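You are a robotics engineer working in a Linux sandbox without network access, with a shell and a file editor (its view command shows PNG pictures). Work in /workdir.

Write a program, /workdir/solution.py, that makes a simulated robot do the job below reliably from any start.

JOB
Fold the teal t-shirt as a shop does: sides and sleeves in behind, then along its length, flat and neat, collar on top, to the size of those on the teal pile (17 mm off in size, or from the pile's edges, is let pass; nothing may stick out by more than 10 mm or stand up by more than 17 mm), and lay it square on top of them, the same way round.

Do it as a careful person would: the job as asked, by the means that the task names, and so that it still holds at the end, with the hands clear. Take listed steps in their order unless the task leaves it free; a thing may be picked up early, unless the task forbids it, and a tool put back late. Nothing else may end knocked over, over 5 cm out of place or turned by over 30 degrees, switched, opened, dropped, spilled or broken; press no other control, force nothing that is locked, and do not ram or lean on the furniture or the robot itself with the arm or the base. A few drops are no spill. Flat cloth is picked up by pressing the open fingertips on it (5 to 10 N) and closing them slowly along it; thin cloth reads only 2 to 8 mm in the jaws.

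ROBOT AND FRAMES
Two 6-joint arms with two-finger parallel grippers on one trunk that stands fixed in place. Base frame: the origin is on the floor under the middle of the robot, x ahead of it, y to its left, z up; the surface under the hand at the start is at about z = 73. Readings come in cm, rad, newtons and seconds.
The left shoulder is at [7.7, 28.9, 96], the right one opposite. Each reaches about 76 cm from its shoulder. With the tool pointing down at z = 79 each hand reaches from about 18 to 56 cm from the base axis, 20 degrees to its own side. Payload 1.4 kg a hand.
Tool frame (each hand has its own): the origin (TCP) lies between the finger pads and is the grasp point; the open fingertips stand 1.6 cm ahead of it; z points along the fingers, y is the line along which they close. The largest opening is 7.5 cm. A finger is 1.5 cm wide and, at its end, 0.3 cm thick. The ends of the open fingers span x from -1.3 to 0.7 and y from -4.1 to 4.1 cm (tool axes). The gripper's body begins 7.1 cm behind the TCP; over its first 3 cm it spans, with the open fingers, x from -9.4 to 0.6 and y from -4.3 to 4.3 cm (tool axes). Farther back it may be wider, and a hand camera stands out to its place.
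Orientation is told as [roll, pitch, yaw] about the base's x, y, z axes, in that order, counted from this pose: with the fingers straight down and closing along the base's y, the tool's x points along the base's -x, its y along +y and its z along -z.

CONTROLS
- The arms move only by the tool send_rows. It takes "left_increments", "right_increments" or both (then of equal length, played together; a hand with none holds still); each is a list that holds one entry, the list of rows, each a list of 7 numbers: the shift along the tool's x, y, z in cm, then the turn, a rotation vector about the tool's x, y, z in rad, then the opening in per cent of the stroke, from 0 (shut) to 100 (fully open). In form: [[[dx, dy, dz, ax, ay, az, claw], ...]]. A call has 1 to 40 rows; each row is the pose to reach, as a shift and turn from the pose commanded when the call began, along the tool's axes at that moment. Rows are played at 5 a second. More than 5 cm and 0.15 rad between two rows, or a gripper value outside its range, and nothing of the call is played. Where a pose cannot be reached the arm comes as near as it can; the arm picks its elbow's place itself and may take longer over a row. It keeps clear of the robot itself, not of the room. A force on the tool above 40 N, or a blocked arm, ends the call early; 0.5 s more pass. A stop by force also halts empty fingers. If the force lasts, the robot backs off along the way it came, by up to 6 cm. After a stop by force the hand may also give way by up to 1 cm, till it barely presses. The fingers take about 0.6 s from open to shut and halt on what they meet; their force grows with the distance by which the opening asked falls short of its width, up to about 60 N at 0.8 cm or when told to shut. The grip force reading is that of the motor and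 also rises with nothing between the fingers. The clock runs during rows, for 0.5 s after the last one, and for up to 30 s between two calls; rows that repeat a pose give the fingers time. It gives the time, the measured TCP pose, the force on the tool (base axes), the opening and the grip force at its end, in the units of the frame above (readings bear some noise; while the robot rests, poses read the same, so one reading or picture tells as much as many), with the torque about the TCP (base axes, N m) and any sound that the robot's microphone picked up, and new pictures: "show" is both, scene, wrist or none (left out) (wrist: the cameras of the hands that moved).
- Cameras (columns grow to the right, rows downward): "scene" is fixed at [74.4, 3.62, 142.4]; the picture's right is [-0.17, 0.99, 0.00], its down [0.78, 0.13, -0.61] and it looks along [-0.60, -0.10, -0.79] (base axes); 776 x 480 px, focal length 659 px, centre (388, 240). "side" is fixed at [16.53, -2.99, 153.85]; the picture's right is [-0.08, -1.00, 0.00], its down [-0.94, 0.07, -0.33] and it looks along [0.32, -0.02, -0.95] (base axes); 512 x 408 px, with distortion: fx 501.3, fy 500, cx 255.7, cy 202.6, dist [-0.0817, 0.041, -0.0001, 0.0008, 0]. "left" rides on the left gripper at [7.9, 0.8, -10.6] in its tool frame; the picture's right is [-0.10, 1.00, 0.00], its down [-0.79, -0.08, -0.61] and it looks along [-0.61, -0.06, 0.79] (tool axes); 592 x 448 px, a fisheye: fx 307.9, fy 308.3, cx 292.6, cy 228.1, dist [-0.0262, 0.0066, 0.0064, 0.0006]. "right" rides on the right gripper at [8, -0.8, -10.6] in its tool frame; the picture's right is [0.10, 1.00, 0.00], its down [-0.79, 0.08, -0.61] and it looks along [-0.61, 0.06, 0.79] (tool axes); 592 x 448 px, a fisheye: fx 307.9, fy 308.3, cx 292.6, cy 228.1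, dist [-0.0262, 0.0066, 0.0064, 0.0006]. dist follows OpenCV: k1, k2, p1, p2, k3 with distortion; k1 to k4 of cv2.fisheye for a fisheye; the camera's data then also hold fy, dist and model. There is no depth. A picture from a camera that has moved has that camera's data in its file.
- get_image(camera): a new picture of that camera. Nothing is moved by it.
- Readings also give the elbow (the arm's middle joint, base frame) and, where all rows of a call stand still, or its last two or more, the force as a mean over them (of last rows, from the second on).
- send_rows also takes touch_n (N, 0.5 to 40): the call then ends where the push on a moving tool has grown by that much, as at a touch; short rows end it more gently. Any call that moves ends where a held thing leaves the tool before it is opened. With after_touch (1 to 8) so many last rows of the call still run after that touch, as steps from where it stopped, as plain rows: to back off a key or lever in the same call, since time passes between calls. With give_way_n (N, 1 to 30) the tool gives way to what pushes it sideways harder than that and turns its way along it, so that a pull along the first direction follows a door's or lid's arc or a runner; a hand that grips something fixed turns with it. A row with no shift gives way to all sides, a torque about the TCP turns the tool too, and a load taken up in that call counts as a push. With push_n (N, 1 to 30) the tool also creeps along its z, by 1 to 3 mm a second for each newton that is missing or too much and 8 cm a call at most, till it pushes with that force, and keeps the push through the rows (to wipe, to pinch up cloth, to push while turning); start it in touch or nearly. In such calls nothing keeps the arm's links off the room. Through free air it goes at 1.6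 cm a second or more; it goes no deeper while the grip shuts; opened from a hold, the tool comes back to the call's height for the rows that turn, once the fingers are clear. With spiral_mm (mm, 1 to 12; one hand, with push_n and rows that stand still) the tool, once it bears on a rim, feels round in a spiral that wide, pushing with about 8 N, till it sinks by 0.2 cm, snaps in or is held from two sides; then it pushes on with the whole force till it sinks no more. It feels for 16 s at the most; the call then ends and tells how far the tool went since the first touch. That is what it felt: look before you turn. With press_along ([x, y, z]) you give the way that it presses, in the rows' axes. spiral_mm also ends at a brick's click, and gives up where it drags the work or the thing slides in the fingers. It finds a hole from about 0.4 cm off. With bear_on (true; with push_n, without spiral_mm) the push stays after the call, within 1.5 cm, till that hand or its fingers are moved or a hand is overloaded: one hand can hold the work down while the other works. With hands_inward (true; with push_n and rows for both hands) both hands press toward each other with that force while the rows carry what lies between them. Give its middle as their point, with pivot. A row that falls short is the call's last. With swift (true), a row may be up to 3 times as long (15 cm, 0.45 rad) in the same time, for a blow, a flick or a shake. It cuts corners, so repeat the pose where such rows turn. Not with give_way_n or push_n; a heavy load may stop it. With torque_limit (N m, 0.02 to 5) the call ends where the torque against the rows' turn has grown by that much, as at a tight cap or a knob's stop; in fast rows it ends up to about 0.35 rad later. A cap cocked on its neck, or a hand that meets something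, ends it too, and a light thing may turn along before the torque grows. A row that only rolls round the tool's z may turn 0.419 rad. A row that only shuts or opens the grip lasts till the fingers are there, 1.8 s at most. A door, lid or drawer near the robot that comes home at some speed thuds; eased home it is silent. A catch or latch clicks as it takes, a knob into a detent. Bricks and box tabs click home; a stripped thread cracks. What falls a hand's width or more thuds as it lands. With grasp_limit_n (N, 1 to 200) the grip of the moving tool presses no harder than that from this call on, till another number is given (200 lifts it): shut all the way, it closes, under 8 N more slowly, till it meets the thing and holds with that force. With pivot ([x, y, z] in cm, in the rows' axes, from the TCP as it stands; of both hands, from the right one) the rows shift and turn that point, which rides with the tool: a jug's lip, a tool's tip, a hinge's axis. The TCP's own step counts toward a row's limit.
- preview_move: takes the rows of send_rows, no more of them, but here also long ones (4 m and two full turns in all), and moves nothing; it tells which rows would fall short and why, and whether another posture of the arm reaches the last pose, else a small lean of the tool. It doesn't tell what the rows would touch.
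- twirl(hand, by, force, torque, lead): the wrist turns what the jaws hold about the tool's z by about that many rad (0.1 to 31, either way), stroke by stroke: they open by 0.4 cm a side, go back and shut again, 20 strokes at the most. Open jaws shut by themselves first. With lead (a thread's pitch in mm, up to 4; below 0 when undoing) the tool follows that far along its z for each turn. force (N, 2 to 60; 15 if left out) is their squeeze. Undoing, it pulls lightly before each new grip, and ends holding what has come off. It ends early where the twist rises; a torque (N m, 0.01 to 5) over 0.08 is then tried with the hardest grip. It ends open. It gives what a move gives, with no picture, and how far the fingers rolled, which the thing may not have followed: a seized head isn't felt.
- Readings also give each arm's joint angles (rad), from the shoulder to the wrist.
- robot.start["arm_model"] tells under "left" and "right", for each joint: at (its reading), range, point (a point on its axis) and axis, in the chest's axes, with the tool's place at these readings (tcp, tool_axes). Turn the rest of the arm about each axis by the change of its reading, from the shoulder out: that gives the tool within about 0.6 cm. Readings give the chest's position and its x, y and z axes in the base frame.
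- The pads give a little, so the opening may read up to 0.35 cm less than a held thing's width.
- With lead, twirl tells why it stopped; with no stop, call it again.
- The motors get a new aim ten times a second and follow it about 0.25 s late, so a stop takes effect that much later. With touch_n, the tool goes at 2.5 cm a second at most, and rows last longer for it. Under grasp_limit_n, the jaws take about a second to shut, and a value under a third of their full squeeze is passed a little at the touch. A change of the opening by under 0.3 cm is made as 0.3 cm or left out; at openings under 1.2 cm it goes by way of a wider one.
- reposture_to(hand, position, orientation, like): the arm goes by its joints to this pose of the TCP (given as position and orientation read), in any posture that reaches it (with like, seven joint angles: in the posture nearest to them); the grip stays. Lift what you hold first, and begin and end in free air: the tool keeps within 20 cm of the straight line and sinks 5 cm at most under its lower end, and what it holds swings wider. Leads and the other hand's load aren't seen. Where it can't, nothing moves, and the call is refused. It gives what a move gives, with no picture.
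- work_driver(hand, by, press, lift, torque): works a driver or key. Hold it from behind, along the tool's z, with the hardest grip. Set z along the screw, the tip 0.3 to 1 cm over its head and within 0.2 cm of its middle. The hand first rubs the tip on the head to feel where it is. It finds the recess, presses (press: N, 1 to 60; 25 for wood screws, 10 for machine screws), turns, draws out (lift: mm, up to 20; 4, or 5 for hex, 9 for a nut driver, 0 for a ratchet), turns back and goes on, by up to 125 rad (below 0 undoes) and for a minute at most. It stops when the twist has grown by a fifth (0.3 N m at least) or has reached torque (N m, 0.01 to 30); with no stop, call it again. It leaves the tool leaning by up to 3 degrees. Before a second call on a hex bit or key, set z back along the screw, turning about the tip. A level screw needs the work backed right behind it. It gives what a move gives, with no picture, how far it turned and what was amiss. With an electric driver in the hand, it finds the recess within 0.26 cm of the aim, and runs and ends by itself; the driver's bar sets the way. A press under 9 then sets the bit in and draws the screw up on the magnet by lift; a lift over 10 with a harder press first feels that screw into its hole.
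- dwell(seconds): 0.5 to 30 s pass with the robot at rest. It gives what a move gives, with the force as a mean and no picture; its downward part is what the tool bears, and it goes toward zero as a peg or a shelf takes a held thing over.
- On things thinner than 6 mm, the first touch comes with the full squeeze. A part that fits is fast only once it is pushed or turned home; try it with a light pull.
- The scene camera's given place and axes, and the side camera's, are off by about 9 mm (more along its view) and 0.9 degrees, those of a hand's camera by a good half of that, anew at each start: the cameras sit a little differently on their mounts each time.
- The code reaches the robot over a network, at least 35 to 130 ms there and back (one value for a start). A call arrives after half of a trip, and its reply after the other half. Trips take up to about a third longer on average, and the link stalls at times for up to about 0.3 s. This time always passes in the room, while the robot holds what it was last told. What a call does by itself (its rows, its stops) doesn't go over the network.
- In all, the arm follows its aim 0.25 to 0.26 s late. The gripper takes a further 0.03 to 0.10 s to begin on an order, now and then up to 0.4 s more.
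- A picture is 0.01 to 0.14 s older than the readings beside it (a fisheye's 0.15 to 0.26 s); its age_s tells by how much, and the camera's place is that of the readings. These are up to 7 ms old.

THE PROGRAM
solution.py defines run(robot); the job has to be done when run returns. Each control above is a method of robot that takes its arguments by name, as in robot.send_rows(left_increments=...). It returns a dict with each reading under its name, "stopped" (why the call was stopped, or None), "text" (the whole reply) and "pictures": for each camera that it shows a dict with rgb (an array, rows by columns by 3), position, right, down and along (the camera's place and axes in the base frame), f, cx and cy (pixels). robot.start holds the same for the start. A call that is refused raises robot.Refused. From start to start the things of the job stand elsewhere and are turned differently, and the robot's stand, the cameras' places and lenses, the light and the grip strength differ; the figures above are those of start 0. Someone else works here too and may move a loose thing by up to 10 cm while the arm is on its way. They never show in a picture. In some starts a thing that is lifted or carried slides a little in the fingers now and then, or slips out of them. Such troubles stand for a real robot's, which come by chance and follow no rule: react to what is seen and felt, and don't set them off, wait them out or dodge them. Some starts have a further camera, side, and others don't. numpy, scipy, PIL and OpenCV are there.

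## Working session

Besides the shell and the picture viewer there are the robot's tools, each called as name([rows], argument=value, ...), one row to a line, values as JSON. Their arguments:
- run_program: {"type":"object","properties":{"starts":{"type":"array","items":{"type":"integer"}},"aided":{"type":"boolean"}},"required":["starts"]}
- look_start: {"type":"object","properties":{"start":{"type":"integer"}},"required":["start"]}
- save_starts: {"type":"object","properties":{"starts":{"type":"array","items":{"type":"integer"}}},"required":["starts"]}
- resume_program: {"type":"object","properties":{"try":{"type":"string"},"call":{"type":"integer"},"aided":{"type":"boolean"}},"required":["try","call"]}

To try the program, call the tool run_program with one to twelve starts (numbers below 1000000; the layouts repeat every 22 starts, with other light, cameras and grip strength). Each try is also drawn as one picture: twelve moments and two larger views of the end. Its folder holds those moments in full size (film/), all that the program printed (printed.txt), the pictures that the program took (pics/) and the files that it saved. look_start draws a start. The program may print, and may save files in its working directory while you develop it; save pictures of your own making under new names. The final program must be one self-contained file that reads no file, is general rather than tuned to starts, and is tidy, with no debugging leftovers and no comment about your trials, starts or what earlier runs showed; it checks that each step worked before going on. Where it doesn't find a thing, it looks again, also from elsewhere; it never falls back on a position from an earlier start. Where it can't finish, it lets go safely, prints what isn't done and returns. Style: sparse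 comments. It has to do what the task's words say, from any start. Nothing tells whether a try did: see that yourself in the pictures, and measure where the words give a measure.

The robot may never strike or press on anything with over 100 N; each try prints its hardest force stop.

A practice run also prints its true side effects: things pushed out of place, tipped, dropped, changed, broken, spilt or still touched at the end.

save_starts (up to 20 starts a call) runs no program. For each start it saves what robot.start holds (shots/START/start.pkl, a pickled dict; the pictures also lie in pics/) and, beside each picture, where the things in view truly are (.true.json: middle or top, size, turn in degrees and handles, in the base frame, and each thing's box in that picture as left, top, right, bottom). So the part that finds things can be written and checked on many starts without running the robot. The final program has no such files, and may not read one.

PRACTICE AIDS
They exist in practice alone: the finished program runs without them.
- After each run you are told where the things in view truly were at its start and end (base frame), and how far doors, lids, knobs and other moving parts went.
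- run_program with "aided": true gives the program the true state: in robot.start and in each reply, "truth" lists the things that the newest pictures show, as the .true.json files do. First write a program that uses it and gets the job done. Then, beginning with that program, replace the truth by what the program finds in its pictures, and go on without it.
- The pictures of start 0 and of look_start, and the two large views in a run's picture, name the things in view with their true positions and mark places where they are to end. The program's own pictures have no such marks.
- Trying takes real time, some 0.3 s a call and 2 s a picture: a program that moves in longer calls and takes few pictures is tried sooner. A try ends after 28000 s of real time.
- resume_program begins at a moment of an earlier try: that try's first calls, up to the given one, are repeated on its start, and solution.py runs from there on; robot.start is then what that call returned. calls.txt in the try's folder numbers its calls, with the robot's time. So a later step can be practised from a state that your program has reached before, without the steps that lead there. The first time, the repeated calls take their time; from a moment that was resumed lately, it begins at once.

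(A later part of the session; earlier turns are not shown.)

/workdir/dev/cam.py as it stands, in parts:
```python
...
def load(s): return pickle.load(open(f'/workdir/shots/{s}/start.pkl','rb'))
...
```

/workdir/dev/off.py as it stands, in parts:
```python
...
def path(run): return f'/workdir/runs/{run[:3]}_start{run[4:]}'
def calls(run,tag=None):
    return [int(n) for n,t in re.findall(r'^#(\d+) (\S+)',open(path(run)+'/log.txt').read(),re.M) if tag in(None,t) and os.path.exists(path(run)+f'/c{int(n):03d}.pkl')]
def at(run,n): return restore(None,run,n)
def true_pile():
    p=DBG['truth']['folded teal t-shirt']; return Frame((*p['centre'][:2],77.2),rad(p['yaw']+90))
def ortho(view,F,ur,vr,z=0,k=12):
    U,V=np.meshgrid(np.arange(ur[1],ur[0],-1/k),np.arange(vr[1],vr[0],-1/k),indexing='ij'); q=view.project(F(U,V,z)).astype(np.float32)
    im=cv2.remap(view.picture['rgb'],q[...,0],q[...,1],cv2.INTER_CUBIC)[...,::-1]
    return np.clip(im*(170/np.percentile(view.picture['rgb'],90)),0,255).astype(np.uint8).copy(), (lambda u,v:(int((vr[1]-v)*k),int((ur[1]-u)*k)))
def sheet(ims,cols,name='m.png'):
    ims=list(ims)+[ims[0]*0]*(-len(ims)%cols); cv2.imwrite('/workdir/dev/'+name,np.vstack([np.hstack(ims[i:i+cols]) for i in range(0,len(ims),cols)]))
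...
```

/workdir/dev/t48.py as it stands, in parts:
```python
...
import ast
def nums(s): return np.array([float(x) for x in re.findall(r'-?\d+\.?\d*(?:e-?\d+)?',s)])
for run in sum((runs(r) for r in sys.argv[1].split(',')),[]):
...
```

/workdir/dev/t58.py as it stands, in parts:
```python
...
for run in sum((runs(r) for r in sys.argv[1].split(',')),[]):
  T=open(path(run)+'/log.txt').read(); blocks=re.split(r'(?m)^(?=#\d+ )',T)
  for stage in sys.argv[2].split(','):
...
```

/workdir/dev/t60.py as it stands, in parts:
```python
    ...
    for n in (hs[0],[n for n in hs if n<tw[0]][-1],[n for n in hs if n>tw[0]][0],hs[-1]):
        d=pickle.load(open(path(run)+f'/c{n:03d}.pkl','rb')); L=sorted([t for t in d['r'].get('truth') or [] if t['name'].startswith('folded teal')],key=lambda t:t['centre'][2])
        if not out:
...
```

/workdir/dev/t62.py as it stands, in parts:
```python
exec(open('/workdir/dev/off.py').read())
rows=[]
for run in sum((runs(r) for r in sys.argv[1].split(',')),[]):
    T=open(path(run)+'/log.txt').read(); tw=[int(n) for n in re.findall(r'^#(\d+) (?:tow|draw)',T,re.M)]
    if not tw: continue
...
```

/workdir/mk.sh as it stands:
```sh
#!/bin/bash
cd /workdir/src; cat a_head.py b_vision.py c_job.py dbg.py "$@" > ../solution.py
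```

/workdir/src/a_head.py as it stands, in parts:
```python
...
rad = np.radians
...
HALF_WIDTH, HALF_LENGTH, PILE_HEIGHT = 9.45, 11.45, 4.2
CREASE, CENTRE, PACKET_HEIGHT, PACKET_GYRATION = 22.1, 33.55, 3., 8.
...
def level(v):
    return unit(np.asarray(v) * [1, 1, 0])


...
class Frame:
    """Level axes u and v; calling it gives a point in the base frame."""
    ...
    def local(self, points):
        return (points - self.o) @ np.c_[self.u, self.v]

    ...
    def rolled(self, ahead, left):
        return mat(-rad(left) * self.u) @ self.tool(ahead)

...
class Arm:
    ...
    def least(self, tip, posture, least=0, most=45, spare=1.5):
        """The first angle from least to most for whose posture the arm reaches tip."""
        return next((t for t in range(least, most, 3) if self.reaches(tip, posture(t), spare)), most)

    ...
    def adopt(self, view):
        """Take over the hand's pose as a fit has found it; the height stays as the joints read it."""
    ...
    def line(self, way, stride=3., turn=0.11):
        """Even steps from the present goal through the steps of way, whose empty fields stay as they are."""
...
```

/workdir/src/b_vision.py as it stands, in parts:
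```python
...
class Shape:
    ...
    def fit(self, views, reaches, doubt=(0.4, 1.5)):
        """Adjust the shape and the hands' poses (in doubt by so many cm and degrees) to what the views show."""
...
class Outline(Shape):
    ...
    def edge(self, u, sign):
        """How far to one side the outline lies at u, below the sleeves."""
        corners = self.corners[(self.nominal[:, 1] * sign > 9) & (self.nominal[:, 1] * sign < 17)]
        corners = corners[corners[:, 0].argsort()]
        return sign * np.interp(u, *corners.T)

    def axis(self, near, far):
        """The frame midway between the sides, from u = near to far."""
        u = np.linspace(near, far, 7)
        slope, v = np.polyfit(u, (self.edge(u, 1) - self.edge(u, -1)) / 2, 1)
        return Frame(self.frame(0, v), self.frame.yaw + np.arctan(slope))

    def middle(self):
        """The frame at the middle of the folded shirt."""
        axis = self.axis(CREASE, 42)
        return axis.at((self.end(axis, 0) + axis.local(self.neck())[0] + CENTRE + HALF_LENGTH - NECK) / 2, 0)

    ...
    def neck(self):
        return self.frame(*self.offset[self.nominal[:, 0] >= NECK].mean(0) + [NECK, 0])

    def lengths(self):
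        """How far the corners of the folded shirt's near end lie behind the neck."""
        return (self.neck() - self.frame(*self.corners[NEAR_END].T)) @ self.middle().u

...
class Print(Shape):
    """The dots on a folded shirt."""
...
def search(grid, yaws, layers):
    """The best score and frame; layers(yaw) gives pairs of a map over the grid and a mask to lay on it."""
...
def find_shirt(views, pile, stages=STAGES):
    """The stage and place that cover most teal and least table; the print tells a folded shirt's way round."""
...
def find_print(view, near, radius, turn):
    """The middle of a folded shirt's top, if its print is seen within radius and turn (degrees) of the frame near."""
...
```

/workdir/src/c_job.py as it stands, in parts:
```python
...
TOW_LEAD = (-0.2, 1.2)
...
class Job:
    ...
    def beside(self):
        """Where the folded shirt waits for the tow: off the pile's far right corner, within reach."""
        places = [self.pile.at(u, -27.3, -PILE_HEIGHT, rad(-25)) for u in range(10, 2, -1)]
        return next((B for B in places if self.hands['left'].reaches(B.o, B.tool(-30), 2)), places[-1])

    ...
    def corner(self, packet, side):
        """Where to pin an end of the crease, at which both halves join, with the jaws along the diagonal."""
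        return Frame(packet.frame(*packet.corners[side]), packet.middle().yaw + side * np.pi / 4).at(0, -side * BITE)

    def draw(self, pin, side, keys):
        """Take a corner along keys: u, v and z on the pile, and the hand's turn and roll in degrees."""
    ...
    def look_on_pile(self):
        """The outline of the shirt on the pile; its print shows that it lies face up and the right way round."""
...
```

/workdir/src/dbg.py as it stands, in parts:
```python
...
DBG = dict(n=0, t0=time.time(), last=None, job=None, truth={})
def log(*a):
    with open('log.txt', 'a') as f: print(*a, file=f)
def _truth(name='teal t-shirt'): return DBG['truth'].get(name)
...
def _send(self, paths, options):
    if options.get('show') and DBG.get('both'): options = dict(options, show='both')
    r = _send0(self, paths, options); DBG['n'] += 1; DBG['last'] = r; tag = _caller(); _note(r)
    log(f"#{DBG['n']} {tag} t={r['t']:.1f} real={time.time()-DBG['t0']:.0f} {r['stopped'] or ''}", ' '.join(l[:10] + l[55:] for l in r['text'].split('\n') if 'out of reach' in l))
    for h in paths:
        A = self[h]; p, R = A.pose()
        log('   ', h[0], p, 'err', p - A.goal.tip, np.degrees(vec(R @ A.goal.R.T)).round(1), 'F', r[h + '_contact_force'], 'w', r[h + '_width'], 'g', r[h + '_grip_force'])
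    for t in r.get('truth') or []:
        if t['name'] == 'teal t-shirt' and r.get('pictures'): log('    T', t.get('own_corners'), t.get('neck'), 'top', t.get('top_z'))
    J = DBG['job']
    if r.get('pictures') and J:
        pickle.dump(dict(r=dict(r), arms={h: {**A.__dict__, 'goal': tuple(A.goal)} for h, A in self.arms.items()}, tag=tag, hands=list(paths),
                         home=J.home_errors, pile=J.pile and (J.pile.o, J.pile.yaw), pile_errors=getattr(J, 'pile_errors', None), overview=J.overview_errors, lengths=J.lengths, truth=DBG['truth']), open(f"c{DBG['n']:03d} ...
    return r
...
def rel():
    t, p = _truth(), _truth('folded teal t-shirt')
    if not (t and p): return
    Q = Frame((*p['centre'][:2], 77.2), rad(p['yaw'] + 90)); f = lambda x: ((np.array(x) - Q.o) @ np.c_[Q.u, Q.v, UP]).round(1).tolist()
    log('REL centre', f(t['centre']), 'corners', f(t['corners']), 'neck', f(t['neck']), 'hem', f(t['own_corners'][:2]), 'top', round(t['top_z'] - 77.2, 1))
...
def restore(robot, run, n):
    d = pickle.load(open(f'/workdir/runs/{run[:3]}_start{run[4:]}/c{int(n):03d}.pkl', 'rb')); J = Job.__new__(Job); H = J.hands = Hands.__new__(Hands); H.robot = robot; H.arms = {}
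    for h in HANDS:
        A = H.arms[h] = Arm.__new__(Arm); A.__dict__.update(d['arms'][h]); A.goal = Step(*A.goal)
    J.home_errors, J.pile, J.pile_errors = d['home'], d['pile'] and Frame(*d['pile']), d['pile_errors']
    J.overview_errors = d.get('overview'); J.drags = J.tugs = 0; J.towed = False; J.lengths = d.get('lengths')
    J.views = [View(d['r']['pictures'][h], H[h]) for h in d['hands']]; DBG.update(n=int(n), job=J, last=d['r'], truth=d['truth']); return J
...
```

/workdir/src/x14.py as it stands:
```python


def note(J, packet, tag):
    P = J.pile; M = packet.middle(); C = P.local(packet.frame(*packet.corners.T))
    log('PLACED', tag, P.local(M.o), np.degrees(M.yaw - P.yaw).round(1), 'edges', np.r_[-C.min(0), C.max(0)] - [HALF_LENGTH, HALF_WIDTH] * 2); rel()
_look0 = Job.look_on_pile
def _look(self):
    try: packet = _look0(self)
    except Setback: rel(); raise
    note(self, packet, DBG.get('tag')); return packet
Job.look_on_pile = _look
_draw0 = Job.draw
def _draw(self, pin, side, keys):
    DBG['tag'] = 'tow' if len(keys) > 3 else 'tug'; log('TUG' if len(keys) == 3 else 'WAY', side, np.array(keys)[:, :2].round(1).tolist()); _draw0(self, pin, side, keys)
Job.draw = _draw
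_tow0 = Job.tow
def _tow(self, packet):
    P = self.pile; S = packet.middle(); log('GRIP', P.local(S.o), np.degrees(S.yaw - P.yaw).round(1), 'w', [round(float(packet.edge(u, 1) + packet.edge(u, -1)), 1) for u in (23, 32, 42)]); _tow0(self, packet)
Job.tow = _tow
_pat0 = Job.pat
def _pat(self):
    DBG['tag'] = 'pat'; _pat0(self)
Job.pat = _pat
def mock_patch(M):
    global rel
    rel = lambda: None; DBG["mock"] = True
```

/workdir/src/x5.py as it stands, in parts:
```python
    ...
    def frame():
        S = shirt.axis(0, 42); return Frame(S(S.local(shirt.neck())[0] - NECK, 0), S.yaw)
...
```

View /workdir/dev/m.png

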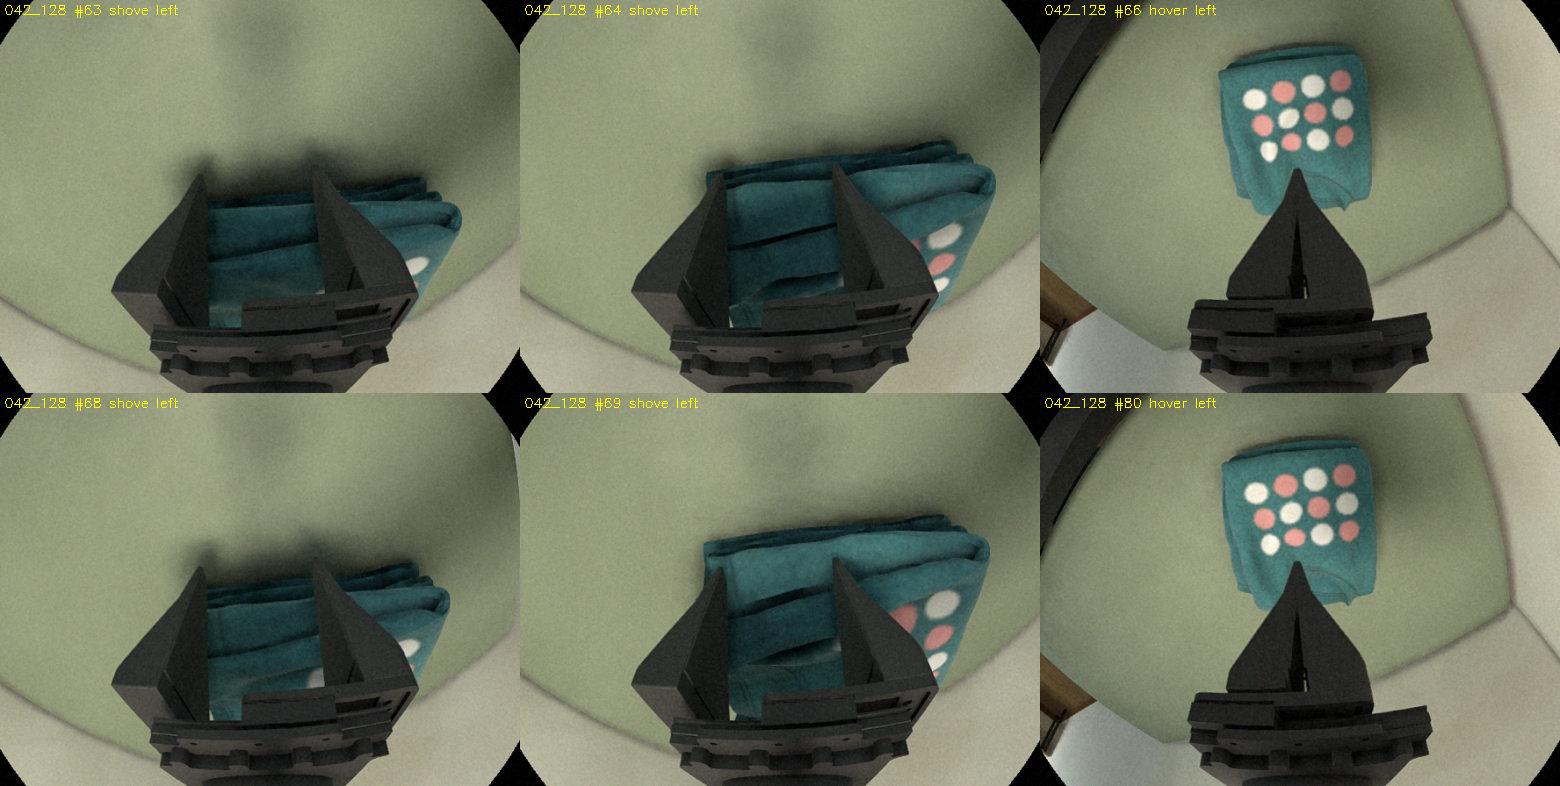

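```bash
cd /workdir; cat > dev/t63.py <<'E'
exec(open('/workdir/dev/off.py').read())
import ast
def nums(s): return np.array([float(x) for x in re.findall(r'-?\d+\.?\d*(?:e-?\d+)?',s)])
def truth(run,n):
    d=pickle.load(open(path(run)+f'/c{n:03d}.pkl','rb')); return d['truth']['teal t-shirt'],d
rows=[]
for run in sum((runs(r) for r in sys.argv[1].split(',')),[]):
    T=open(path(run)+'/log.txt').read(); tw=[int(n) for n in re.findall(r'^#(\d+) (?:tow|draw)',T,re.M)]
    if not tw: continue
    blocks=re.split(r'(?m)^(?=#\d+ )',T)
    sb=[b for b in blocks if 'FIT find_shirt strip' in b][-1]; pb=[b for b in blocks if 'FIT find_shirt packet' in b][0]
    ns,npk=int(sb.split()[0][1:]),int(pb.split()[0][1:])
    J=at(run,ns); t=DBG['truth']['teal t-shirt']; s=find_shirt(J.views,J.pile,['strip']).fit(J.views,(40,30,15,8,4,3),(0.2,0.7)); S=s.axis(0,42)
    off=(s.neck()-t['neck'])*[1,1,0]
    hem=S.local(np.array(t['own_corners'][:2])+off); vh=hem[:,1].mean()-(s.edge(3,1)-s.edge(3,-1))/2+S.local(s.frame(3,0))[1]*-1
    vh=hem[:,1].mean()-S.local(s.frame(3,(s.edge(3,1)-s.edge(3,-1))/2))[1]
    vn=S.local(s.neck())[1]-S.local(s.frame(39,(s.edge(39,1)-s.edge(39,-1))/2))[1]
    hs=calls(run,'hover'); b=[n for n in hs if n<tw[0]][-1]; a=[n for n in hs if n>tw[0]]
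    if not a: continue
    def sh(n,yaw=None):
        t,d=truth(run,n); u=level(np.array(t['neck'])-t['centre']); F=Frame(t['neck'],np.arctan2(u[1],u[0]) if yaw is None else yaw)
        h=F.local(np.array(t['own_corners'][:2])).mean(0); return [h[0],h[1]+vh-vn]
    r=[vh,vn,*sh(npk),*sh(b),*sh(a[0]),*sh(a[-1])]; rows.append(r)
    print(run.ljust(8),'%5.1f %5.1f | fold %5.1f %5.1f | beside %5.1f %5.1f | towed %5.1f %5.1f | end %5.1f %5.1f'%tuple(r),flush=True)
rows=np.array(rows); print(rows.mean(0),rows.std(0)); print('change slide',(rows[:,5]-rows[:,3]).mean(),(rows[:,5]-rows[:,3]).std(),'tow',(rows[:,7]-rows[:,5]).mean(),(rows[:,7]-rows[:,5]).std())
E
python3 dev/t63.py 037,038,039,041
```

```text
037_286    0.6   0.2 | fold  -4.1  -1.0 | beside  -4.2  -0.8 | towed  -2.8  -1.8 | end  -3.0  -2.1
037_289   -0.4  -1.2 | fold  -4.6   0.6 | beside  -4.4   0.7 | towed  -4.0   0.1 | end  -4.0   0.1
037_290   -0.4  -0.1 | fold  -3.4  -1.3 | beside  -3.4  -1.3 | towed  -2.7  -2.9 | end  -2.7  -3.0
037_292    3.1  -0.3 | fold  -3.3  -1.6 | beside  -3.4  -2.0 | towed  -3.2  -2.8 | end  -3.4  -2.9
037_293    0.3   0.2 | fold  -3.5  -0.1 | beside  -3.4  -0.0 | towed  -3.3  -0.5 | end  -3.3  -0.5
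037_295   -0.2   0.6 | fold  -5.3  -1.5 | beside  -5.7  -2.0 | towed  -5.5  -2.3 | end  -5.5  -2.3
037_296   -0.2  -0.0 | fold  -4.1  -0.7 | beside  -4.0  -0.6 | towed  -3.1  -1.5 | end  -3.2  -1.6
037_297   -0.5  -0.8 | fold  -4.5   0.1 | beside  -4.5   0.3 | towed  -4.0  -0.1 | end  -4.0  -0.1
037_298   -1.1  -0.5 | fold  -5.1  -1.2 | beside  -5.0  -1.1 | towed  -4.5  -2.0 | end  -4.5  -2.0
037_301    0.3   0.4 | fold  -4.7  -0.9 | beside  -4.6  -1.2 | towed  -4.2  -1.8 | end  -4.2  -1.9
037_302    0.0   0.6 | fold  -4.4  -0.3 | beside  -4.5  -0.4 | towed  -3.8  -0.7 | end  -3.7  -0.7
037_306   -0.4   0.1 | fold  -4.0   0.0 | beside  -4.0   0.2 | towed  -3.4  -0.7 | end  -3.5  -0.7
038_2      0.4   0.0 | fold  -5.3  -0.6 | beside  -5.4  -0.5 | towed  -4.9  -0.9 | end  -4.8  -0.9
038_128   -2.4  -0.7 | fold  -2.6  -0.7 | beside  -2.9  -0.6 | towed  -2.1  -1.2 | end  -1.7  -1.4
038_129   -0.6   0.9 | fold  -1.8  -0.1 | beside  -1.9  -0.1 | towed  -1.3  -0.6 | end  -1.4  -0.6
038_272   -0.5   0.4 | fold  -7.0  -1.1 | beside  -6.7  -0.8 | towed  -6.3  -1.7 | end  -6.3  -1.7
038_286   -0.0   0.5 | fold  -4.4  -0.6 | beside  -4.1  -0.6 | towed  -3.8  -1.1 | end  -3.8  -1.1
038_289   -0.2  -0.5 | fold  -4.3   0.3 | beside  -4.3   0.3 | towed  -3.8  -0.3 | end  -3.8  -0.3
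038_290   -0.7   0.6 | fold  -3.8  -1.3 | beside  -3.7  -1.3 | towed  -3.4  -1.8 | end  -3.3  -1.8
038_292    4.0   0.6 | fold  -3.9  -2.0 | beside  -3.9  -2.4 | towed  -4.7  -3.9 | end  -4.7  -3.8
038_295   -0.0   0.7 | fold  -3.4  -1.9 | beside  -3.8  -2.2 | towed  -3.7  -2.6 | end  -3.6  -2.6
038_296   -1.2  -0.0 | fold  -2.9  -0.3 | beside  -2.9  -0.2 | towed  -1.8  -0.9 | end  -1.9  -1.2
038_297   -0.3  -0.6 | fold  -2.6  -0.0 | beside  -3.6  -0.4 | towed  -2.6  -1.2 | end  -2.6  -1.2
038_306   -0.1  -0.4 | fold  -4.2  -0.2 | beside  -3.8  -0.1 | towed  -3.6  -1.4 | end  -3.5  -1.4
039_72     0.9   0.9 | fold  -4.7  -0.8 | beside  -4.6  -1.1 | towed  -4.5  -1.6 | end  -4.4  -1.6
039_77    -0.5  -1.0 | fold  -3.4   0.7 | beside  -2.9   1.0 | towed  -2.7   0.4 | end  -2.7   0.4
039_124   -0.1   1.0 | fold  -5.4  -0.3 | beside  -5.3  -0.0 | towed  -4.7  -0.6 | end  -4.7  -0.6
039_128    0.9  -0.1 | fold  -2.4   1.3 | beside  -2.0   1.5 | towed  -1.5   0.0 | end  -1.4  -0.2
039_129    0.2  -0.2 | fold  -3.5  -1.3 | beside  -3.5  -1.1 | towed  -2.8  -2.1 | end  -2.7  -2.1
039_272   -0.5  -0.2 | fold  -5.6  -0.5 | beside  -5.6  -0.5 | towed  -5.0  -1.2 | end  -5.0  -1.2
039_283   -0.5   1.6 | fold  -6.5  -1.9 | beside  -5.9  -2.4 | towed  -5.6  -3.1 | end  -5.6  -3.1
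039_286    1.2   0.3 | fold  -4.6   0.0 | beside  -3.7  -0.2 | towed  -3.4  -0.7 | end  -3.4  -0.8
039_290    0.4   0.2 | fold  -3.8  -0.8 | beside  -3.6  -1.0 | towed  -2.9  -2.0 | end  -2.9  -2.0
039_292    2.4   1.1 | fold  -3.1   1.1 | beside  -3.5   0.4 | towed  -2.9  -0.6 | end  -2.7  -0.8
039_295    0.8   1.6 | fold  -4.4  -3.0 | beside  -4.3  -3.1 | towed  -4.2  -4.0 | end  -4.1  -4.0
039_296   -0.6  -0.2 | fold  -3.2  -1.0 | beside  -3.2  -0.9 | towed  -2.2  -1.8 | end  -2.2  -1.9
041_72     0.9   0.7 | fold  -3.3  -0.6 | beside  -3.1  -0.9 | towed  -3.0  -1.1 | end  -2.9  -1.1
041_128   -0.8  -0.5 | fold  -2.7  -1.6 | beside  -2.7  -1.5 | towed  -1.8  -2.3 | end  -1.7  -2.7
041_129    0.4   0.4 | fold  -3.3  -1.6 | beside  -2.6  -1.3 | towed  -3.1  -2.3 | end  -3.0  -2.3
041_283    0.2  -0.1 | fold  -4.3  -0.9 | beside  -4.0  -0.8 | towed  -3.9  -1.2 | end  -3.9  -1.2
041_290   -0.3   0.3 | fold  -3.8  -2.4 | beside  -3.3  -2.6 | towed  -2.9  -3.4 | end  -2.9  -3.5
041_292    0.5   0.3 | fold  -3.1  -1.1 | beside  -3.0  -1.8 | towed  -2.3  -2.5 | end  -2.0  -3.2
041_296   -0.8   0.3 | fold  -3.4  -1.1 | beside  -2.9  -1.0 | towed  -2.4  -2.2 | end  -2.3  -2.2
041_313    0.1   0.1 | fold  -5.0  -1.3 | beside  -4.7  -1.4 | towed  -3.9  -2.9 | end  -3.9  -2.9
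041_319   -0.7  -0.1 | fold  -3.9   0.5 | beside  -3.4   0.6 | towed  -3.1  -0.0 | end  -2.9   0.0
041_323   -0.2   1.8 | fold  -4.9  -2.4 | beside  -4.5  -2.5 | towed  -4.2  -2.9 | end  -3.6  -3.4
041_327    0.4   0.5 | fold  -4.1  -0.2 | beside  -4.1  -0.1 | towed  -3.7  -0.3 | end  -3.7  -0.3
041_329    0.4   0.3 | fold  -4.9  -0.5 | beside  -4.4  -0.5 | towed  -4.3  -1.2 | end  -4.3  -1.2
[ 0.08  0.2  -4.05 -0.76 -3.94 -0.8  -3.5  -1.55 -3.44 -1.62] [1.03 0.63 1.01 0.89 0.98 0.98 1.07 1.06 1.08 1.1 ]
change slide -0.0411333350686841 0.2515776674185029 tow -0.7514048863292517 0.33310060671757996
```

```bash
cd /workdir; cat > dev/t64.py <<'E'
exec(open('/workdir/dev/off.py').read())
ims=[]
for run in sum((runs(r) for r in sys.argv[1].split(',')),[]):
    T=open(path(run)+'/log.txt').read(); tw=[int(n) for n in re.findall(r'^#(\d+) (?:tow|draw)',T,re.M)]
    if not tw: continue
    hs=calls(run,'hover'); b=[n for n in hs if n<tw[0]][-2]; a=[n for n in hs if n>tw[0]][0]
    for n in (b,a):
        J=at(run,n); v=J.views[0]; t=DBG['truth']['teal t-shirt']; P=J.pile
        near=P.at(0,0,PACKET_HEIGHT) if n==a else J.beside().at(0,0,PACKET_HEIGHT)
        top=find_print(v,near,8,30)
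        if not top: ims.append(ims[0]*0); continue
        F=Print(top).fit([v],(8,4,2),(0.01,0.03)).frame
        im,f=ortho(v,F,(-14,15),(-13,13),-2.,10); im=np.clip(255*(im/200.)**1.3,0,255).astype(np.uint8); cv2.putText(im,run+f" #{n}",(4,14),0,0.5,(0,255,255),1)
        for c in t['own_corners'][:2]: cv2.circle(im,f(*F.local(np.array(c))),2,(0,0,255),-1)
        cv2.circle(im,f(*F.local(np.array(t['neck']))),2,(0,255,255),-1)
        for s in (1,-1): cv2.line(im,f(-14,s*9.45),f(-12,s*9.45),(0,255,255)); cv2.line(im,f(12,s*9.45),f(14,s*9.45),(0,255,255))
        ims.append(im)
sheet(ims,6)
E
python3 dev/t64.py 041
```

```text
(no output)
```

View /workdir/dev/m.png

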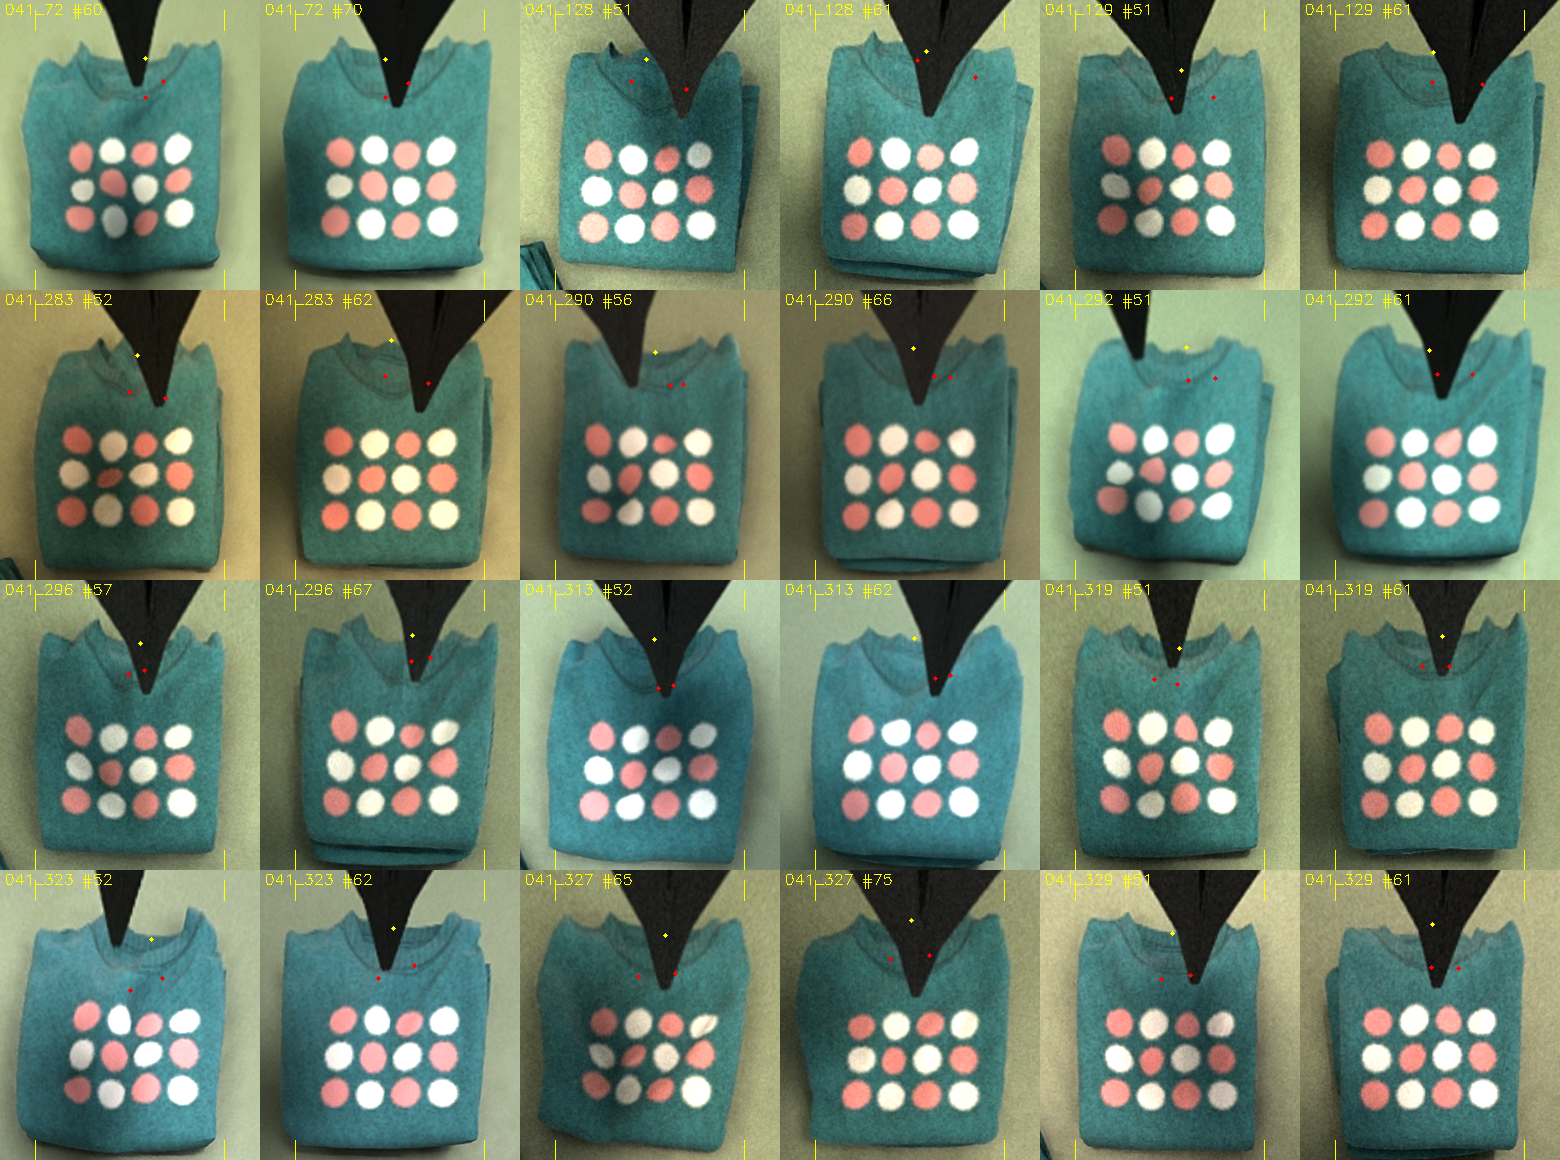

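```bash
cd /workdir; cat > dev/t65.py <<'E'
exec(open('/workdir/dev/off.py').read())
import ast
for run in sum((runs(r) for r in sys.argv[1].split(',')),[]):
    T=open(path(run)+'/log.txt').read(); L=T.split('\n'); last=None; tug=None; w=None
    for i,l in enumerate(L):
        if l.startswith('TUG'): tug=(int(l.split()[1]),np.array(ast.literal_eval(l.split(' ',2)[2]))); k=0
        if tug and l.startswith('#') and ' scoop ' in l: w=float(re.search(r' w (\S+)',L[i+1]).group(1))
        if l.startswith('SETBACK'): tug=None
        if l.startswith('REL'):
            g=lambda a,b: np.array(ast.literal_eval(re.search(a+r' (\[.*?\]) '+b,l).group(1)))
            now=dict(c=g('centre','corners')[:2],k=g('corners','neck')[:,:2],n=g('neck','hem')[:2],h=g('hem','top')[:,:2].mean(0))
            if tug:
                s,keys=tug; pick=lambda K: K[np.argmax(K@[-1,s])]
                print(run.ljust(8),s,'w %.2f'%w,'hand',(keys[2]-keys[0]).round(1),'corner',(pick(now['k'])-pick(last['k'])).round(1),'com',(now['c']-last['c']).round(1),'neck',(now['n']-last['n']).round(1),'hem',(now['h']-last['h']).round(1)); tug=None
            last=now
E
python3 dev/t65.py 036,037,038,039,041
```

```text
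036_128  1 w 0.62 hand [-2.1 -0.3] corner [-1.5 -1.4] com [-0.7 -0.2] neck [-0.9  1. ] hem [-0.7  0.7]
036_281  1 w 0.63 hand [-1.2  0.9] corner [-0.8 -0.4] com [-0.4  0.1] neck [-0.7  0.7] hem [-0.2  0.1]
038_128  1 w 0.86 hand [-1.9  1.5] corner [-0.7  0.2] com [-0.8  0.6] neck [-0.5  0.6] hem [-0.8  0.5]
038_128  1 w 0.74 hand [-1.5  0.9] corner [-0.2  0.2] com [-0.5  0. ] neck [-0.8  0.7] hem [-0.4  0.4]
038_128  -1 w 0.59 hand [-1.7  1.2] corner [-1.6 -0.3] com [-0.8 -0.8] neck [-0.8 -1.5] hem [-0.6 -1.3]
038_296  1 w 0.70 hand [-1.3  1. ] corner [-0.1 -0.1] com [-0.6  0.3] neck [-0.5  0.9] hem [-0.7  0.6]
038_296  1 w 0.65 hand [-0.9  1.1] corner [-1.   0.1] com [-0.5  0.2] neck [-0.5  0.3] hem [-0.4  0.3]
039_128  1 w 0.86 hand [-3.2 -0.6] corner [-2.4 -2.5] com [-1.1 -0.4] neck [-1.2  1.1] hem [-0.9  0.8]
039_128  1 w 0.55 hand [-2.2  0.4] corner [-2.  -0.3] com [-1.3  0.2] neck [-1.3  1.4] hem [-1.2  1.1]
039_286  1 w 0.65 hand [-1.8 -0.3] corner [-1.4 -0.8] com [-1.   0.2] neck [-0.8  1. ] hem [-0.8  0.8]
039_292  1 w 0.30 hand [-1.7 -1. ] corner [-1.3 -1.8] com [-0.6  0. ] neck [-0.8  1.1] hem [-0.5  0.7]
039_292  -1 w 0.66 hand [-1.5  0.5] corner [-1.9  0.2] com [-0.6 -0. ] neck [-0.5 -0.7] hem [-0.5 -0.5]
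041_128  1 w 0.59 hand [-3.2 -0.2] corner [-2.7 -1.3] com [-2.1  0.4] neck [-2.4  2.3] hem [-1.8  1.7]
041_290  1 w 0.65 hand [-1.7 -0.1] corner [-1.2 -1.1] com [-0.5 -0.1] neck [-0.6  0.7] hem [-0.3  0.5]
041_292  1 w 0.58 hand [-2. -1.] corner [-1.  -0.8] com [-0.6 -0.1] neck [-0.8  0.9] hem [-0.4  0.5]
041_292  1 w 0.42 hand [-1.5 -0.5] corner [-1.2 -1.1] com [-0.7 -0. ] neck [-0.8  0.8] hem [-0.3  0.3]
041_323  1 w 0.60 hand [-1.9 -1.3] corner [-2. -2.] com [-0.9 -0.4] neck [-0.8  1.1] hem [-0.7  0.6]
041_323  1 w 0.20 hand [1.2 2.2] corner [0.2 1.4] com [0.1 0.5] neck [ 0.1 -0.2] hem [0.  0.1]
```

```bash
cd /workdir; cat > src/x17.py <<'E'

def experiment(robot):
    q = open('/workdir/dev/queue.txt').read().split('\n'); open('/workdir/dev/queue.txt', 'w').write('\n'.join(q[1:]))
    run_, n, code = q[0].split(' ', 2); log('TUNE', q[0])
    J = restore(robot, run_, int(n) - 1); v0 = J.views[0]; J = restore(robot, run_, n); views = [v0, J.views[0]]; arm = J.hands['left']
    v0.arm = arm
    packet = find_shirt(views, J.pile, ['packet']).fit(views, (30, 15, 8, 4, 3), (0.3, 1.)); arm.adopt(views[-1]); rel()
    P, S, pin = J.pile, packet.middle(), J.corner(packet, 1); p = _truth('folded teal t-shirt'); Q = Frame((*p['centre'][:2], 77.2), rad(p['yaw'] + 90))
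    u, v = S.local(pin(0, 0.5)) + TOW_LEAD; J.lengths = packet.lengths(); pu, pv = P.local(pin.o)
    J.draw(pin, 1, [(pu, pv, 2.5 - PILE_HEIGHT, np.degrees(S.yaw - P.yaw), 14)] + eval(code))
    J.look_on_pile(); p = _truth('folded teal t-shirt'); log('NOTE pile', Q.local(np.array(p['centre'])), (p['yaw'] + 90 - np.degrees(Q.yaw) + 180) % 360 - 180)
E
./mk.sh x14.py x17.py
cat > dev/queue.txt <<'E'
041_319 52 [(8,-10,7,-41,18),(6,v-6.25,10,-37,18),(0.75,v-1.55,8.5,-22,18),(u+3.5,v-0.35,4,-8,6),(u,v,1.7,0,0)]
041_319 52 [(pu+2,-9,4,-41,18),(3,v-5,6,-37,18),(0,v+0.5,5.5,-22,18),(u+3.5,v+1,3.4,-8,6),(u,v,1.7,0,0)]
041_319 52 [(pu+2,-10,7,-41,18),(3,v-5,10,-37,18),(0,v+0.5,8.5,-22,18),(u+3.5,v+1,4,-8,6),(u,v,1.7,0,0)]
E
```

```text
(no output)
```

resume_program(try="041_start319", call=52, aided=true)

```text
start 319: the program ran to its end; ended at 165 s after 9 calls; force stops 0; side effects: none; picture: runs/043_start319/film.png
truly, at the start (base frame, cm): teal t-shirt middle [51.4, -2.6, 73.2], its own corners (two of the hem, then the upper outer ends) [[30.0, -21.4, 73.2], [26.8, 11.7, 73.2], [60.4, 23.6, 73.3], [65.3, -26.7, 73.3]], the middle of its top edge [71.6, -0.7, 73.2], 100% lying open; folded teal t-shirt middle [53.2, 46.5, 76.1], turned -75.0 degrees; folded teal t-shirt middle [54.5, 46.7, 74.0], turned -78.0 degrees
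truly, at the end (base frame, cm): teal t-shirt middle [51.4, 45.8, 78.5], its own corners (two of the hem, then the upper outer ends) [[59.5, 48.5, 78.1], [59.7, 45.8, 78.8], [53.8, 50.7, 78.9], [52.3, 46.8, 77.7]], the middle of its top edge [62.9, 46.6, 77.9], 27% lying open; folded teal t-shirt middle [53.1, 46.5, 76.1], turned -75.0 degrees; folded teal t-shirt middle [54.5, 46.7, 74.0], turned -78.0 degrees
```

resume_program(try="041_start319", call=52, aided=true)

```text
start 319: the program ran to its end; ended at 165 s after 9 calls; force stops 0; side effects: none; picture: runs/044_start319/film.png
truly, at the start (base frame, cm): teal t-shirt middle [51.4, -2.6, 73.2], its own corners (two of the hem, then the upper outer ends) [[30.0, -21.4, 73.2], [26.8, 11.7, 73.2], [60.4, 23.6, 73.3], [65.3, -26.7, 73.3]], the middle of its top edge [71.6, -0.7, 73.2], 100% lying open; folded teal t-shirt middle [53.2, 46.5, 76.1], turned -75.0 degrees; folded teal t-shirt middle [54.5, 46.7, 74.0], turned -78.0 degrees
truly, at the end (base frame, cm): teal t-shirt middle [51.7, 45.6, 78.5], its own corners (two of the hem, then the upper outer ends) [[59.9, 48.0, 78.1], [60.2, 45.0, 78.3], [54.1, 50.7, 79.2], [52.7, 46.4, 77.7]], the middle of its top edge [62.9, 46.6, 77.4], 27% lying open; folded teal t-shirt middle [52.9, 47.1, 76.1], turned -72.0 degrees; folded teal t-shirt middle [54.5, 46.7, 74.0], turned -78.0 degrees
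```

resume_program(try="041_start319", call=52, aided=true)

```text
start 319: the program ran to its end; ended at 165 s after 9 calls; force stops 0; side effects: none; picture: runs/045_start319/film.png
truly, at the start (base frame, cm): teal t-shirt middle [51.4, -2.6, 73.2], its own corners (two of the hem, then the upper outer ends) [[30.0, -21.4, 73.2], [26.8, 11.7, 73.2], [60.4, 23.6, 73.3], [65.3, -26.7, 73.3]], the middle of its top edge [71.6, -0.7, 73.2], 100% lying open; folded teal t-shirt middle [53.2, 46.5, 76.1], turned -75.0 degrees; folded teal t-shirt middle [54.5, 46.7, 74.0], turned -78.0 degrees
truly, at the end (base frame, cm): teal t-shirt middle [51.3, 45.7, 78.5], its own corners (two of the hem, then the upper outer ends) [[59.6, 48.0, 78.1], [59.6, 45.2, 78.5], [54.0, 50.7, 79.2], [52.1, 46.7, 77.6]], the middle of its top edge [62.6, 46.3, 77.3], 26% lying open; folded teal t-shirt middle [53.2, 46.5, 76.1], turned -75.0 degrees; folded teal t-shirt middle [54.5, 46.7, 74.0], turned -78.0 degrees
```

```bash
cd /workdir; cat > dev/last.sh <<'E'
for d in $(ls -d /workdir/runs/* | tail -$1); do echo "== $(basename $d)"; grep -E '^(TUNE|PLACED|REL|NOTE|SETBACK|Trace|[A-Za-z]*Error)' $d/log.txt | sed '0,/^REL/{/^REL/d}' | cut -c1-230; done
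E
bash dev/last.sh 3
```

```text
== 043_start319
TUNE 041_319 52 [(8,-10,7,-41,18),(6,v-6.25,10,-37,18),(0.75,v-1.55,8.5,-22,18),(u+3.5,v-0.35,4,-8,6),(u,v,1.7,0,0)]
PLACED tow [-0.63 -0.65] -9.3 edges [1.85 2.02 0.26 0.08]
REL centre [-1.8, -0.2, 1.3] corners [[10.0, 6.5, 0.8], [-10.3, 9.3, 1.5], [-13.2, -6.6, 2.1], [7.7, -10.3, 1.6]] neck [9.5, -2.4, 0.7] hem [[6.7, 0.3, 0.9], [6.2, -2.4, 1.6]] top 3.2
NOTE pile [-0.1   0.03] 0.0
== 044_start319
TUNE 041_319 52 [(pu+2,-9,4,-41,18),(3,v-5,6,-37,18),(0,v+0.5,5.5,-22,18),(u+3.5,v+1,3.4,-8,6),(u,v,1.7,0,0)]
PLACED tow [-0.44 -0.73] -9.9 edges [ 1.58  2.03  0.49 -0.31]
REL centre [-1.6, -1.1, 1.3] corners [[10.5, 5.3, 0.7], [-9.6, 8.9, 1.2], [-13.2, -6.4, 2.1], [7.3, -11.4, 1.7]] neck [9.4, -3.6, 0.2] hem [[6.9, -1.3, 0.9], [6.3, -4.3, 1.1]] top 3.0
NOTE pile [-0.13  0.66] 3.0
== 045_start319
TUNE 041_319 52 [(pu+2,-10,7,-41,18),(3,v-5,10,-37,18),(0,v+0.5,8.5,-22,18),(u+3.5,v+1,4,-8,6),(u,v,1.7,0,0)]
PLACED tow [-0.67 -0.7 ] -10.2 edges [2.07 2.42 0.14 0.14]
REL centre [-2.0, -0.3, 1.3] corners [[9.8, 6.4, 0.8], [-10.3, 9.4, 1.4], [-13.5, -6.2, 2.1], [7.3, -10.6, 1.7]] neck [9.0, -2.6, 0.1] hem [[6.6, -0.2, 0.9], [5.8, -2.9, 1.3]] top 3.1
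NOTE pile [0. 0.] 0.0
```

```bash
cd /workdir; cat > dev/queue.txt <<'E'
041_319 52 [(10,-10,7,-41,18),(10,0,9,-37,18),(4,v-1,8,-22,18),(u+4,v,4,-8,6),(u,v,1.7,0,0)]
041_319 52 [(11,-10,7,-41,18),(12,0,9,-37,18),(7,v,8,-22,18),(u+5,v+0.5,4,-8,6),(u,v,1.7,0,0)]
041_319 52 [(8,-10,7,-30,18),(6,v-6.25,10,-15,18),(0.75,v-1.55,8.5,5,18),(u+3.5,v-0.35,4,10,6),(u,v,1.7,0,0)]
E
python3 - <<'E'
exec(open('/workdir/dev/off.py').read())
for s,n in ((319,52),(296,58),(128,52),(323,53),(329,52)):
    J=at(f'041_{s}',n); arm=J.hands['left']; P=J.pile
    print(s,[arm.least(P(u,v,z),lambda t:P.at(0,0,0,rad(45+turn)).rolled(-t,roll),-6,60,3) for u,v,z,turn,roll in [(8,-9,4,-41,18),(6,1.5,6,-37,18),(10,-10,7,-41,18),(10,0,9,-37,18),(4,7,8,-22,18),(12,0,9,-37,18),(7,8,8,-22,18)]])
E
```

```text
319 [27, 27, 33, 36, 21, 39, 27]
296 [15, 30, 21, 33, 30, 36, 36]
128 [-3, 18, 3, 21, 24, 24, 30]
323 [21, 21, 27, 30, 18, 33, 24]
329 [9, 24, 12, 27, 27, 33, 33]
```

resume_program(try="041_start319", call=52, aided=true)

```text
start 319: the program ran to its end; ended at 166 s after 9 calls; force stops 0; side effects: none; picture: runs/046_start319/film.png
truly, at the start (base frame, cm): teal t-shirt middle [51.4, -2.6, 73.2], its own corners (two of the hem, then the upper outer ends) [[30.0, -21.4, 73.2], [26.8, 11.7, 73.2], [60.4, 23.6, 73.3], [65.3, -26.7, 73.3]], the middle of its top edge [71.6, -0.7, 73.2], 100% lying open; folded teal t-shirt middle [53.2, 46.5, 76.1], turned -75.0 degrees; folded teal t-shirt middle [54.5, 46.7, 74.0], turned -78.0 degrees
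truly, at the end (base frame, cm): teal t-shirt middle [52.3, 47.4, 78.5], its own corners (two of the hem, then the upper outer ends) [[59.9, 51.4, 78.1], [60.4, 49.0, 78.6], [53.9, 52.6, 78.9], [53.1, 48.6, 77.6]], the middle of its top edge [63.4, 50.2, 77.6], 27% lying open; folded teal t-shirt middle [53.0, 46.6, 76.1], turned -74.0 degrees; folded teal t-shirt middle [54.5, 46.7, 74.0], turned -78.0 degrees
```

resume_program(try="041_start319", call=52, aided=true)

```text
start 319: the program ran to its end; ended at 166 s after 9 calls; force stops 0; side effects: none; picture: runs/047_start319/film.png
truly, at the start (base frame, cm): teal t-shirt middle [51.4, -2.6, 73.2], its own corners (two of the hem, then the upper outer ends) [[30.0, -21.4, 73.2], [26.8, 11.7, 73.2], [60.4, 23.6, 73.3], [65.3, -26.7, 73.3]], the middle of its top edge [71.6, -0.7, 73.2], 100% lying open; folded teal t-shirt middle [53.2, 46.5, 76.1], turned -75.0 degrees; folded teal t-shirt middle [54.5, 46.7, 74.0], turned -78.0 degrees
truly, at the end (base frame, cm): teal t-shirt middle [52.8, 49.1, 78.4], its own corners (two of the hem, then the upper outer ends) [[59.6, 54.3, 78.1], [60.5, 51.9, 78.5], [53.7, 54.6, 78.9], [53.4, 50.6, 77.6]], the middle of its top edge [63.2, 53.1, 76.8], 27% lying open; folded teal t-shirt middle [52.9, 46.6, 76.1], turned -73.0 degrees; folded teal t-shirt middle [54.5, 46.7, 74.0], turned -78.0 degrees
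```

resume_program(try="041_start319", call=52, aided=true)

```text
start 319: the program ran to its end; ended at 164 s after 9 calls; force stops 0; side effects: none; picture: runs/048_start319/film.png
truly, at the start (base frame, cm): teal t-shirt middle [51.4, -2.6, 73.2], its own corners (two of the hem, then the upper outer ends) [[30.0, -21.4, 73.2], [26.8, 11.7, 73.2], [60.4, 23.6, 73.3], [65.3, -26.7, 73.3]], the middle of its top edge [71.6, -0.7, 73.2], 100% lying open; folded teal t-shirt middle [53.2, 46.5, 76.1], turned -75.0 degrees; folded teal t-shirt middle [54.5, 46.7, 74.0], turned -78.0 degrees
truly, at the end (base frame, cm): teal t-shirt middle [52.4, 47.3, 78.5], its own corners (two of the hem, then the upper outer ends) [[60.0, 51.5, 78.1], [60.4, 49.1, 78.6], [53.7, 52.7, 79.1], [53.2, 48.4, 77.6]], the middle of its top edge [63.3, 50.9, 77.3], 27% lying open; folded teal t-shirt middle [53.1, 46.7, 76.1], turned -74.0 degrees; folded teal t-shirt middle [54.5, 46.7, 74.0], turned -78.0 degrees
```

```bash
cd /workdir; bash dev/last.sh 3
```

```text
== 046_start319
TUNE 041_319 52 [(10,-10,7,-41,18),(10,0,9,-37,18),(4,v-1,8,-22,18),(u+4,v,4,-8,6),(u,v,1.7,0,0)]
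PLACED tow [0.3  0.72] 0.4 edges [ 0.53 -0.77  1.21  0.59]
REL centre [-0.5, 1.0, 1.3] corners [[10.0, 9.6, 0.7], [-10.1, 9.3, 1.4], [-10.8, -6.8, 2.0], [10.4, -7.5, 1.6]] neck [11.0, 0.6, 0.4] hem [[8.0, 2.7, 0.9], [7.8, 0.3, 1.4]] top 3.2
NOTE pile [-0.17  0.15] 1.0
== 047_start319
TUNE 041_319 52 [(11,-10,7,-41,18),(12,0,9,-37,18),(7,v,8,-22,18),(u+5,v+0.5,4,-8,6),(u,v,1.7,0,0)]
PLACED tow [0.   1.67] 7.8 edges [ 0.71 -0.83  1.36  2.76]
REL centre [0.6, 2.4, 1.2] corners [[9.8, 12.2, -0.1], [-10.0, 9.4, 1.3], [-8.4, -6.7, 1.9], [12.9, -4.5, 1.8]] neck [11.8, 3.2, -0.4] hem [[8.7, 5.4, 0.9], [8.8, 2.8, 1.3]] top 3.1
NOTE pile [-0.26  0.17] 2.0
== 048_start319
TUNE 041_319 52 [(8,-10,7,-30,18),(6,v-6.25,10,-15,18),(0.75,v-1.55,8.5,5,18),(u+3.5,v-0.35,4,10,6),(u,v,1.7,0,0)]
PLACED tow [0.39 0.71] 2.8 edges [ 0.4  -0.7   1.49  1.1 ]
REL centre [-0.5, 0.8, 1.3] corners [[9.4, 10.1, 0.4], [-10.8, 8.5, 1.4], [-10.1, -7.6, 2.7], [11.1, -6.8, 1.7]] neck [11.0, 1.2, 0.1] hem [[8.0, 2.7, 0.9], [7.7, 0.3, 1.4]] top 3.3
NOTE pile [-0.04  0.22] 1.0
```

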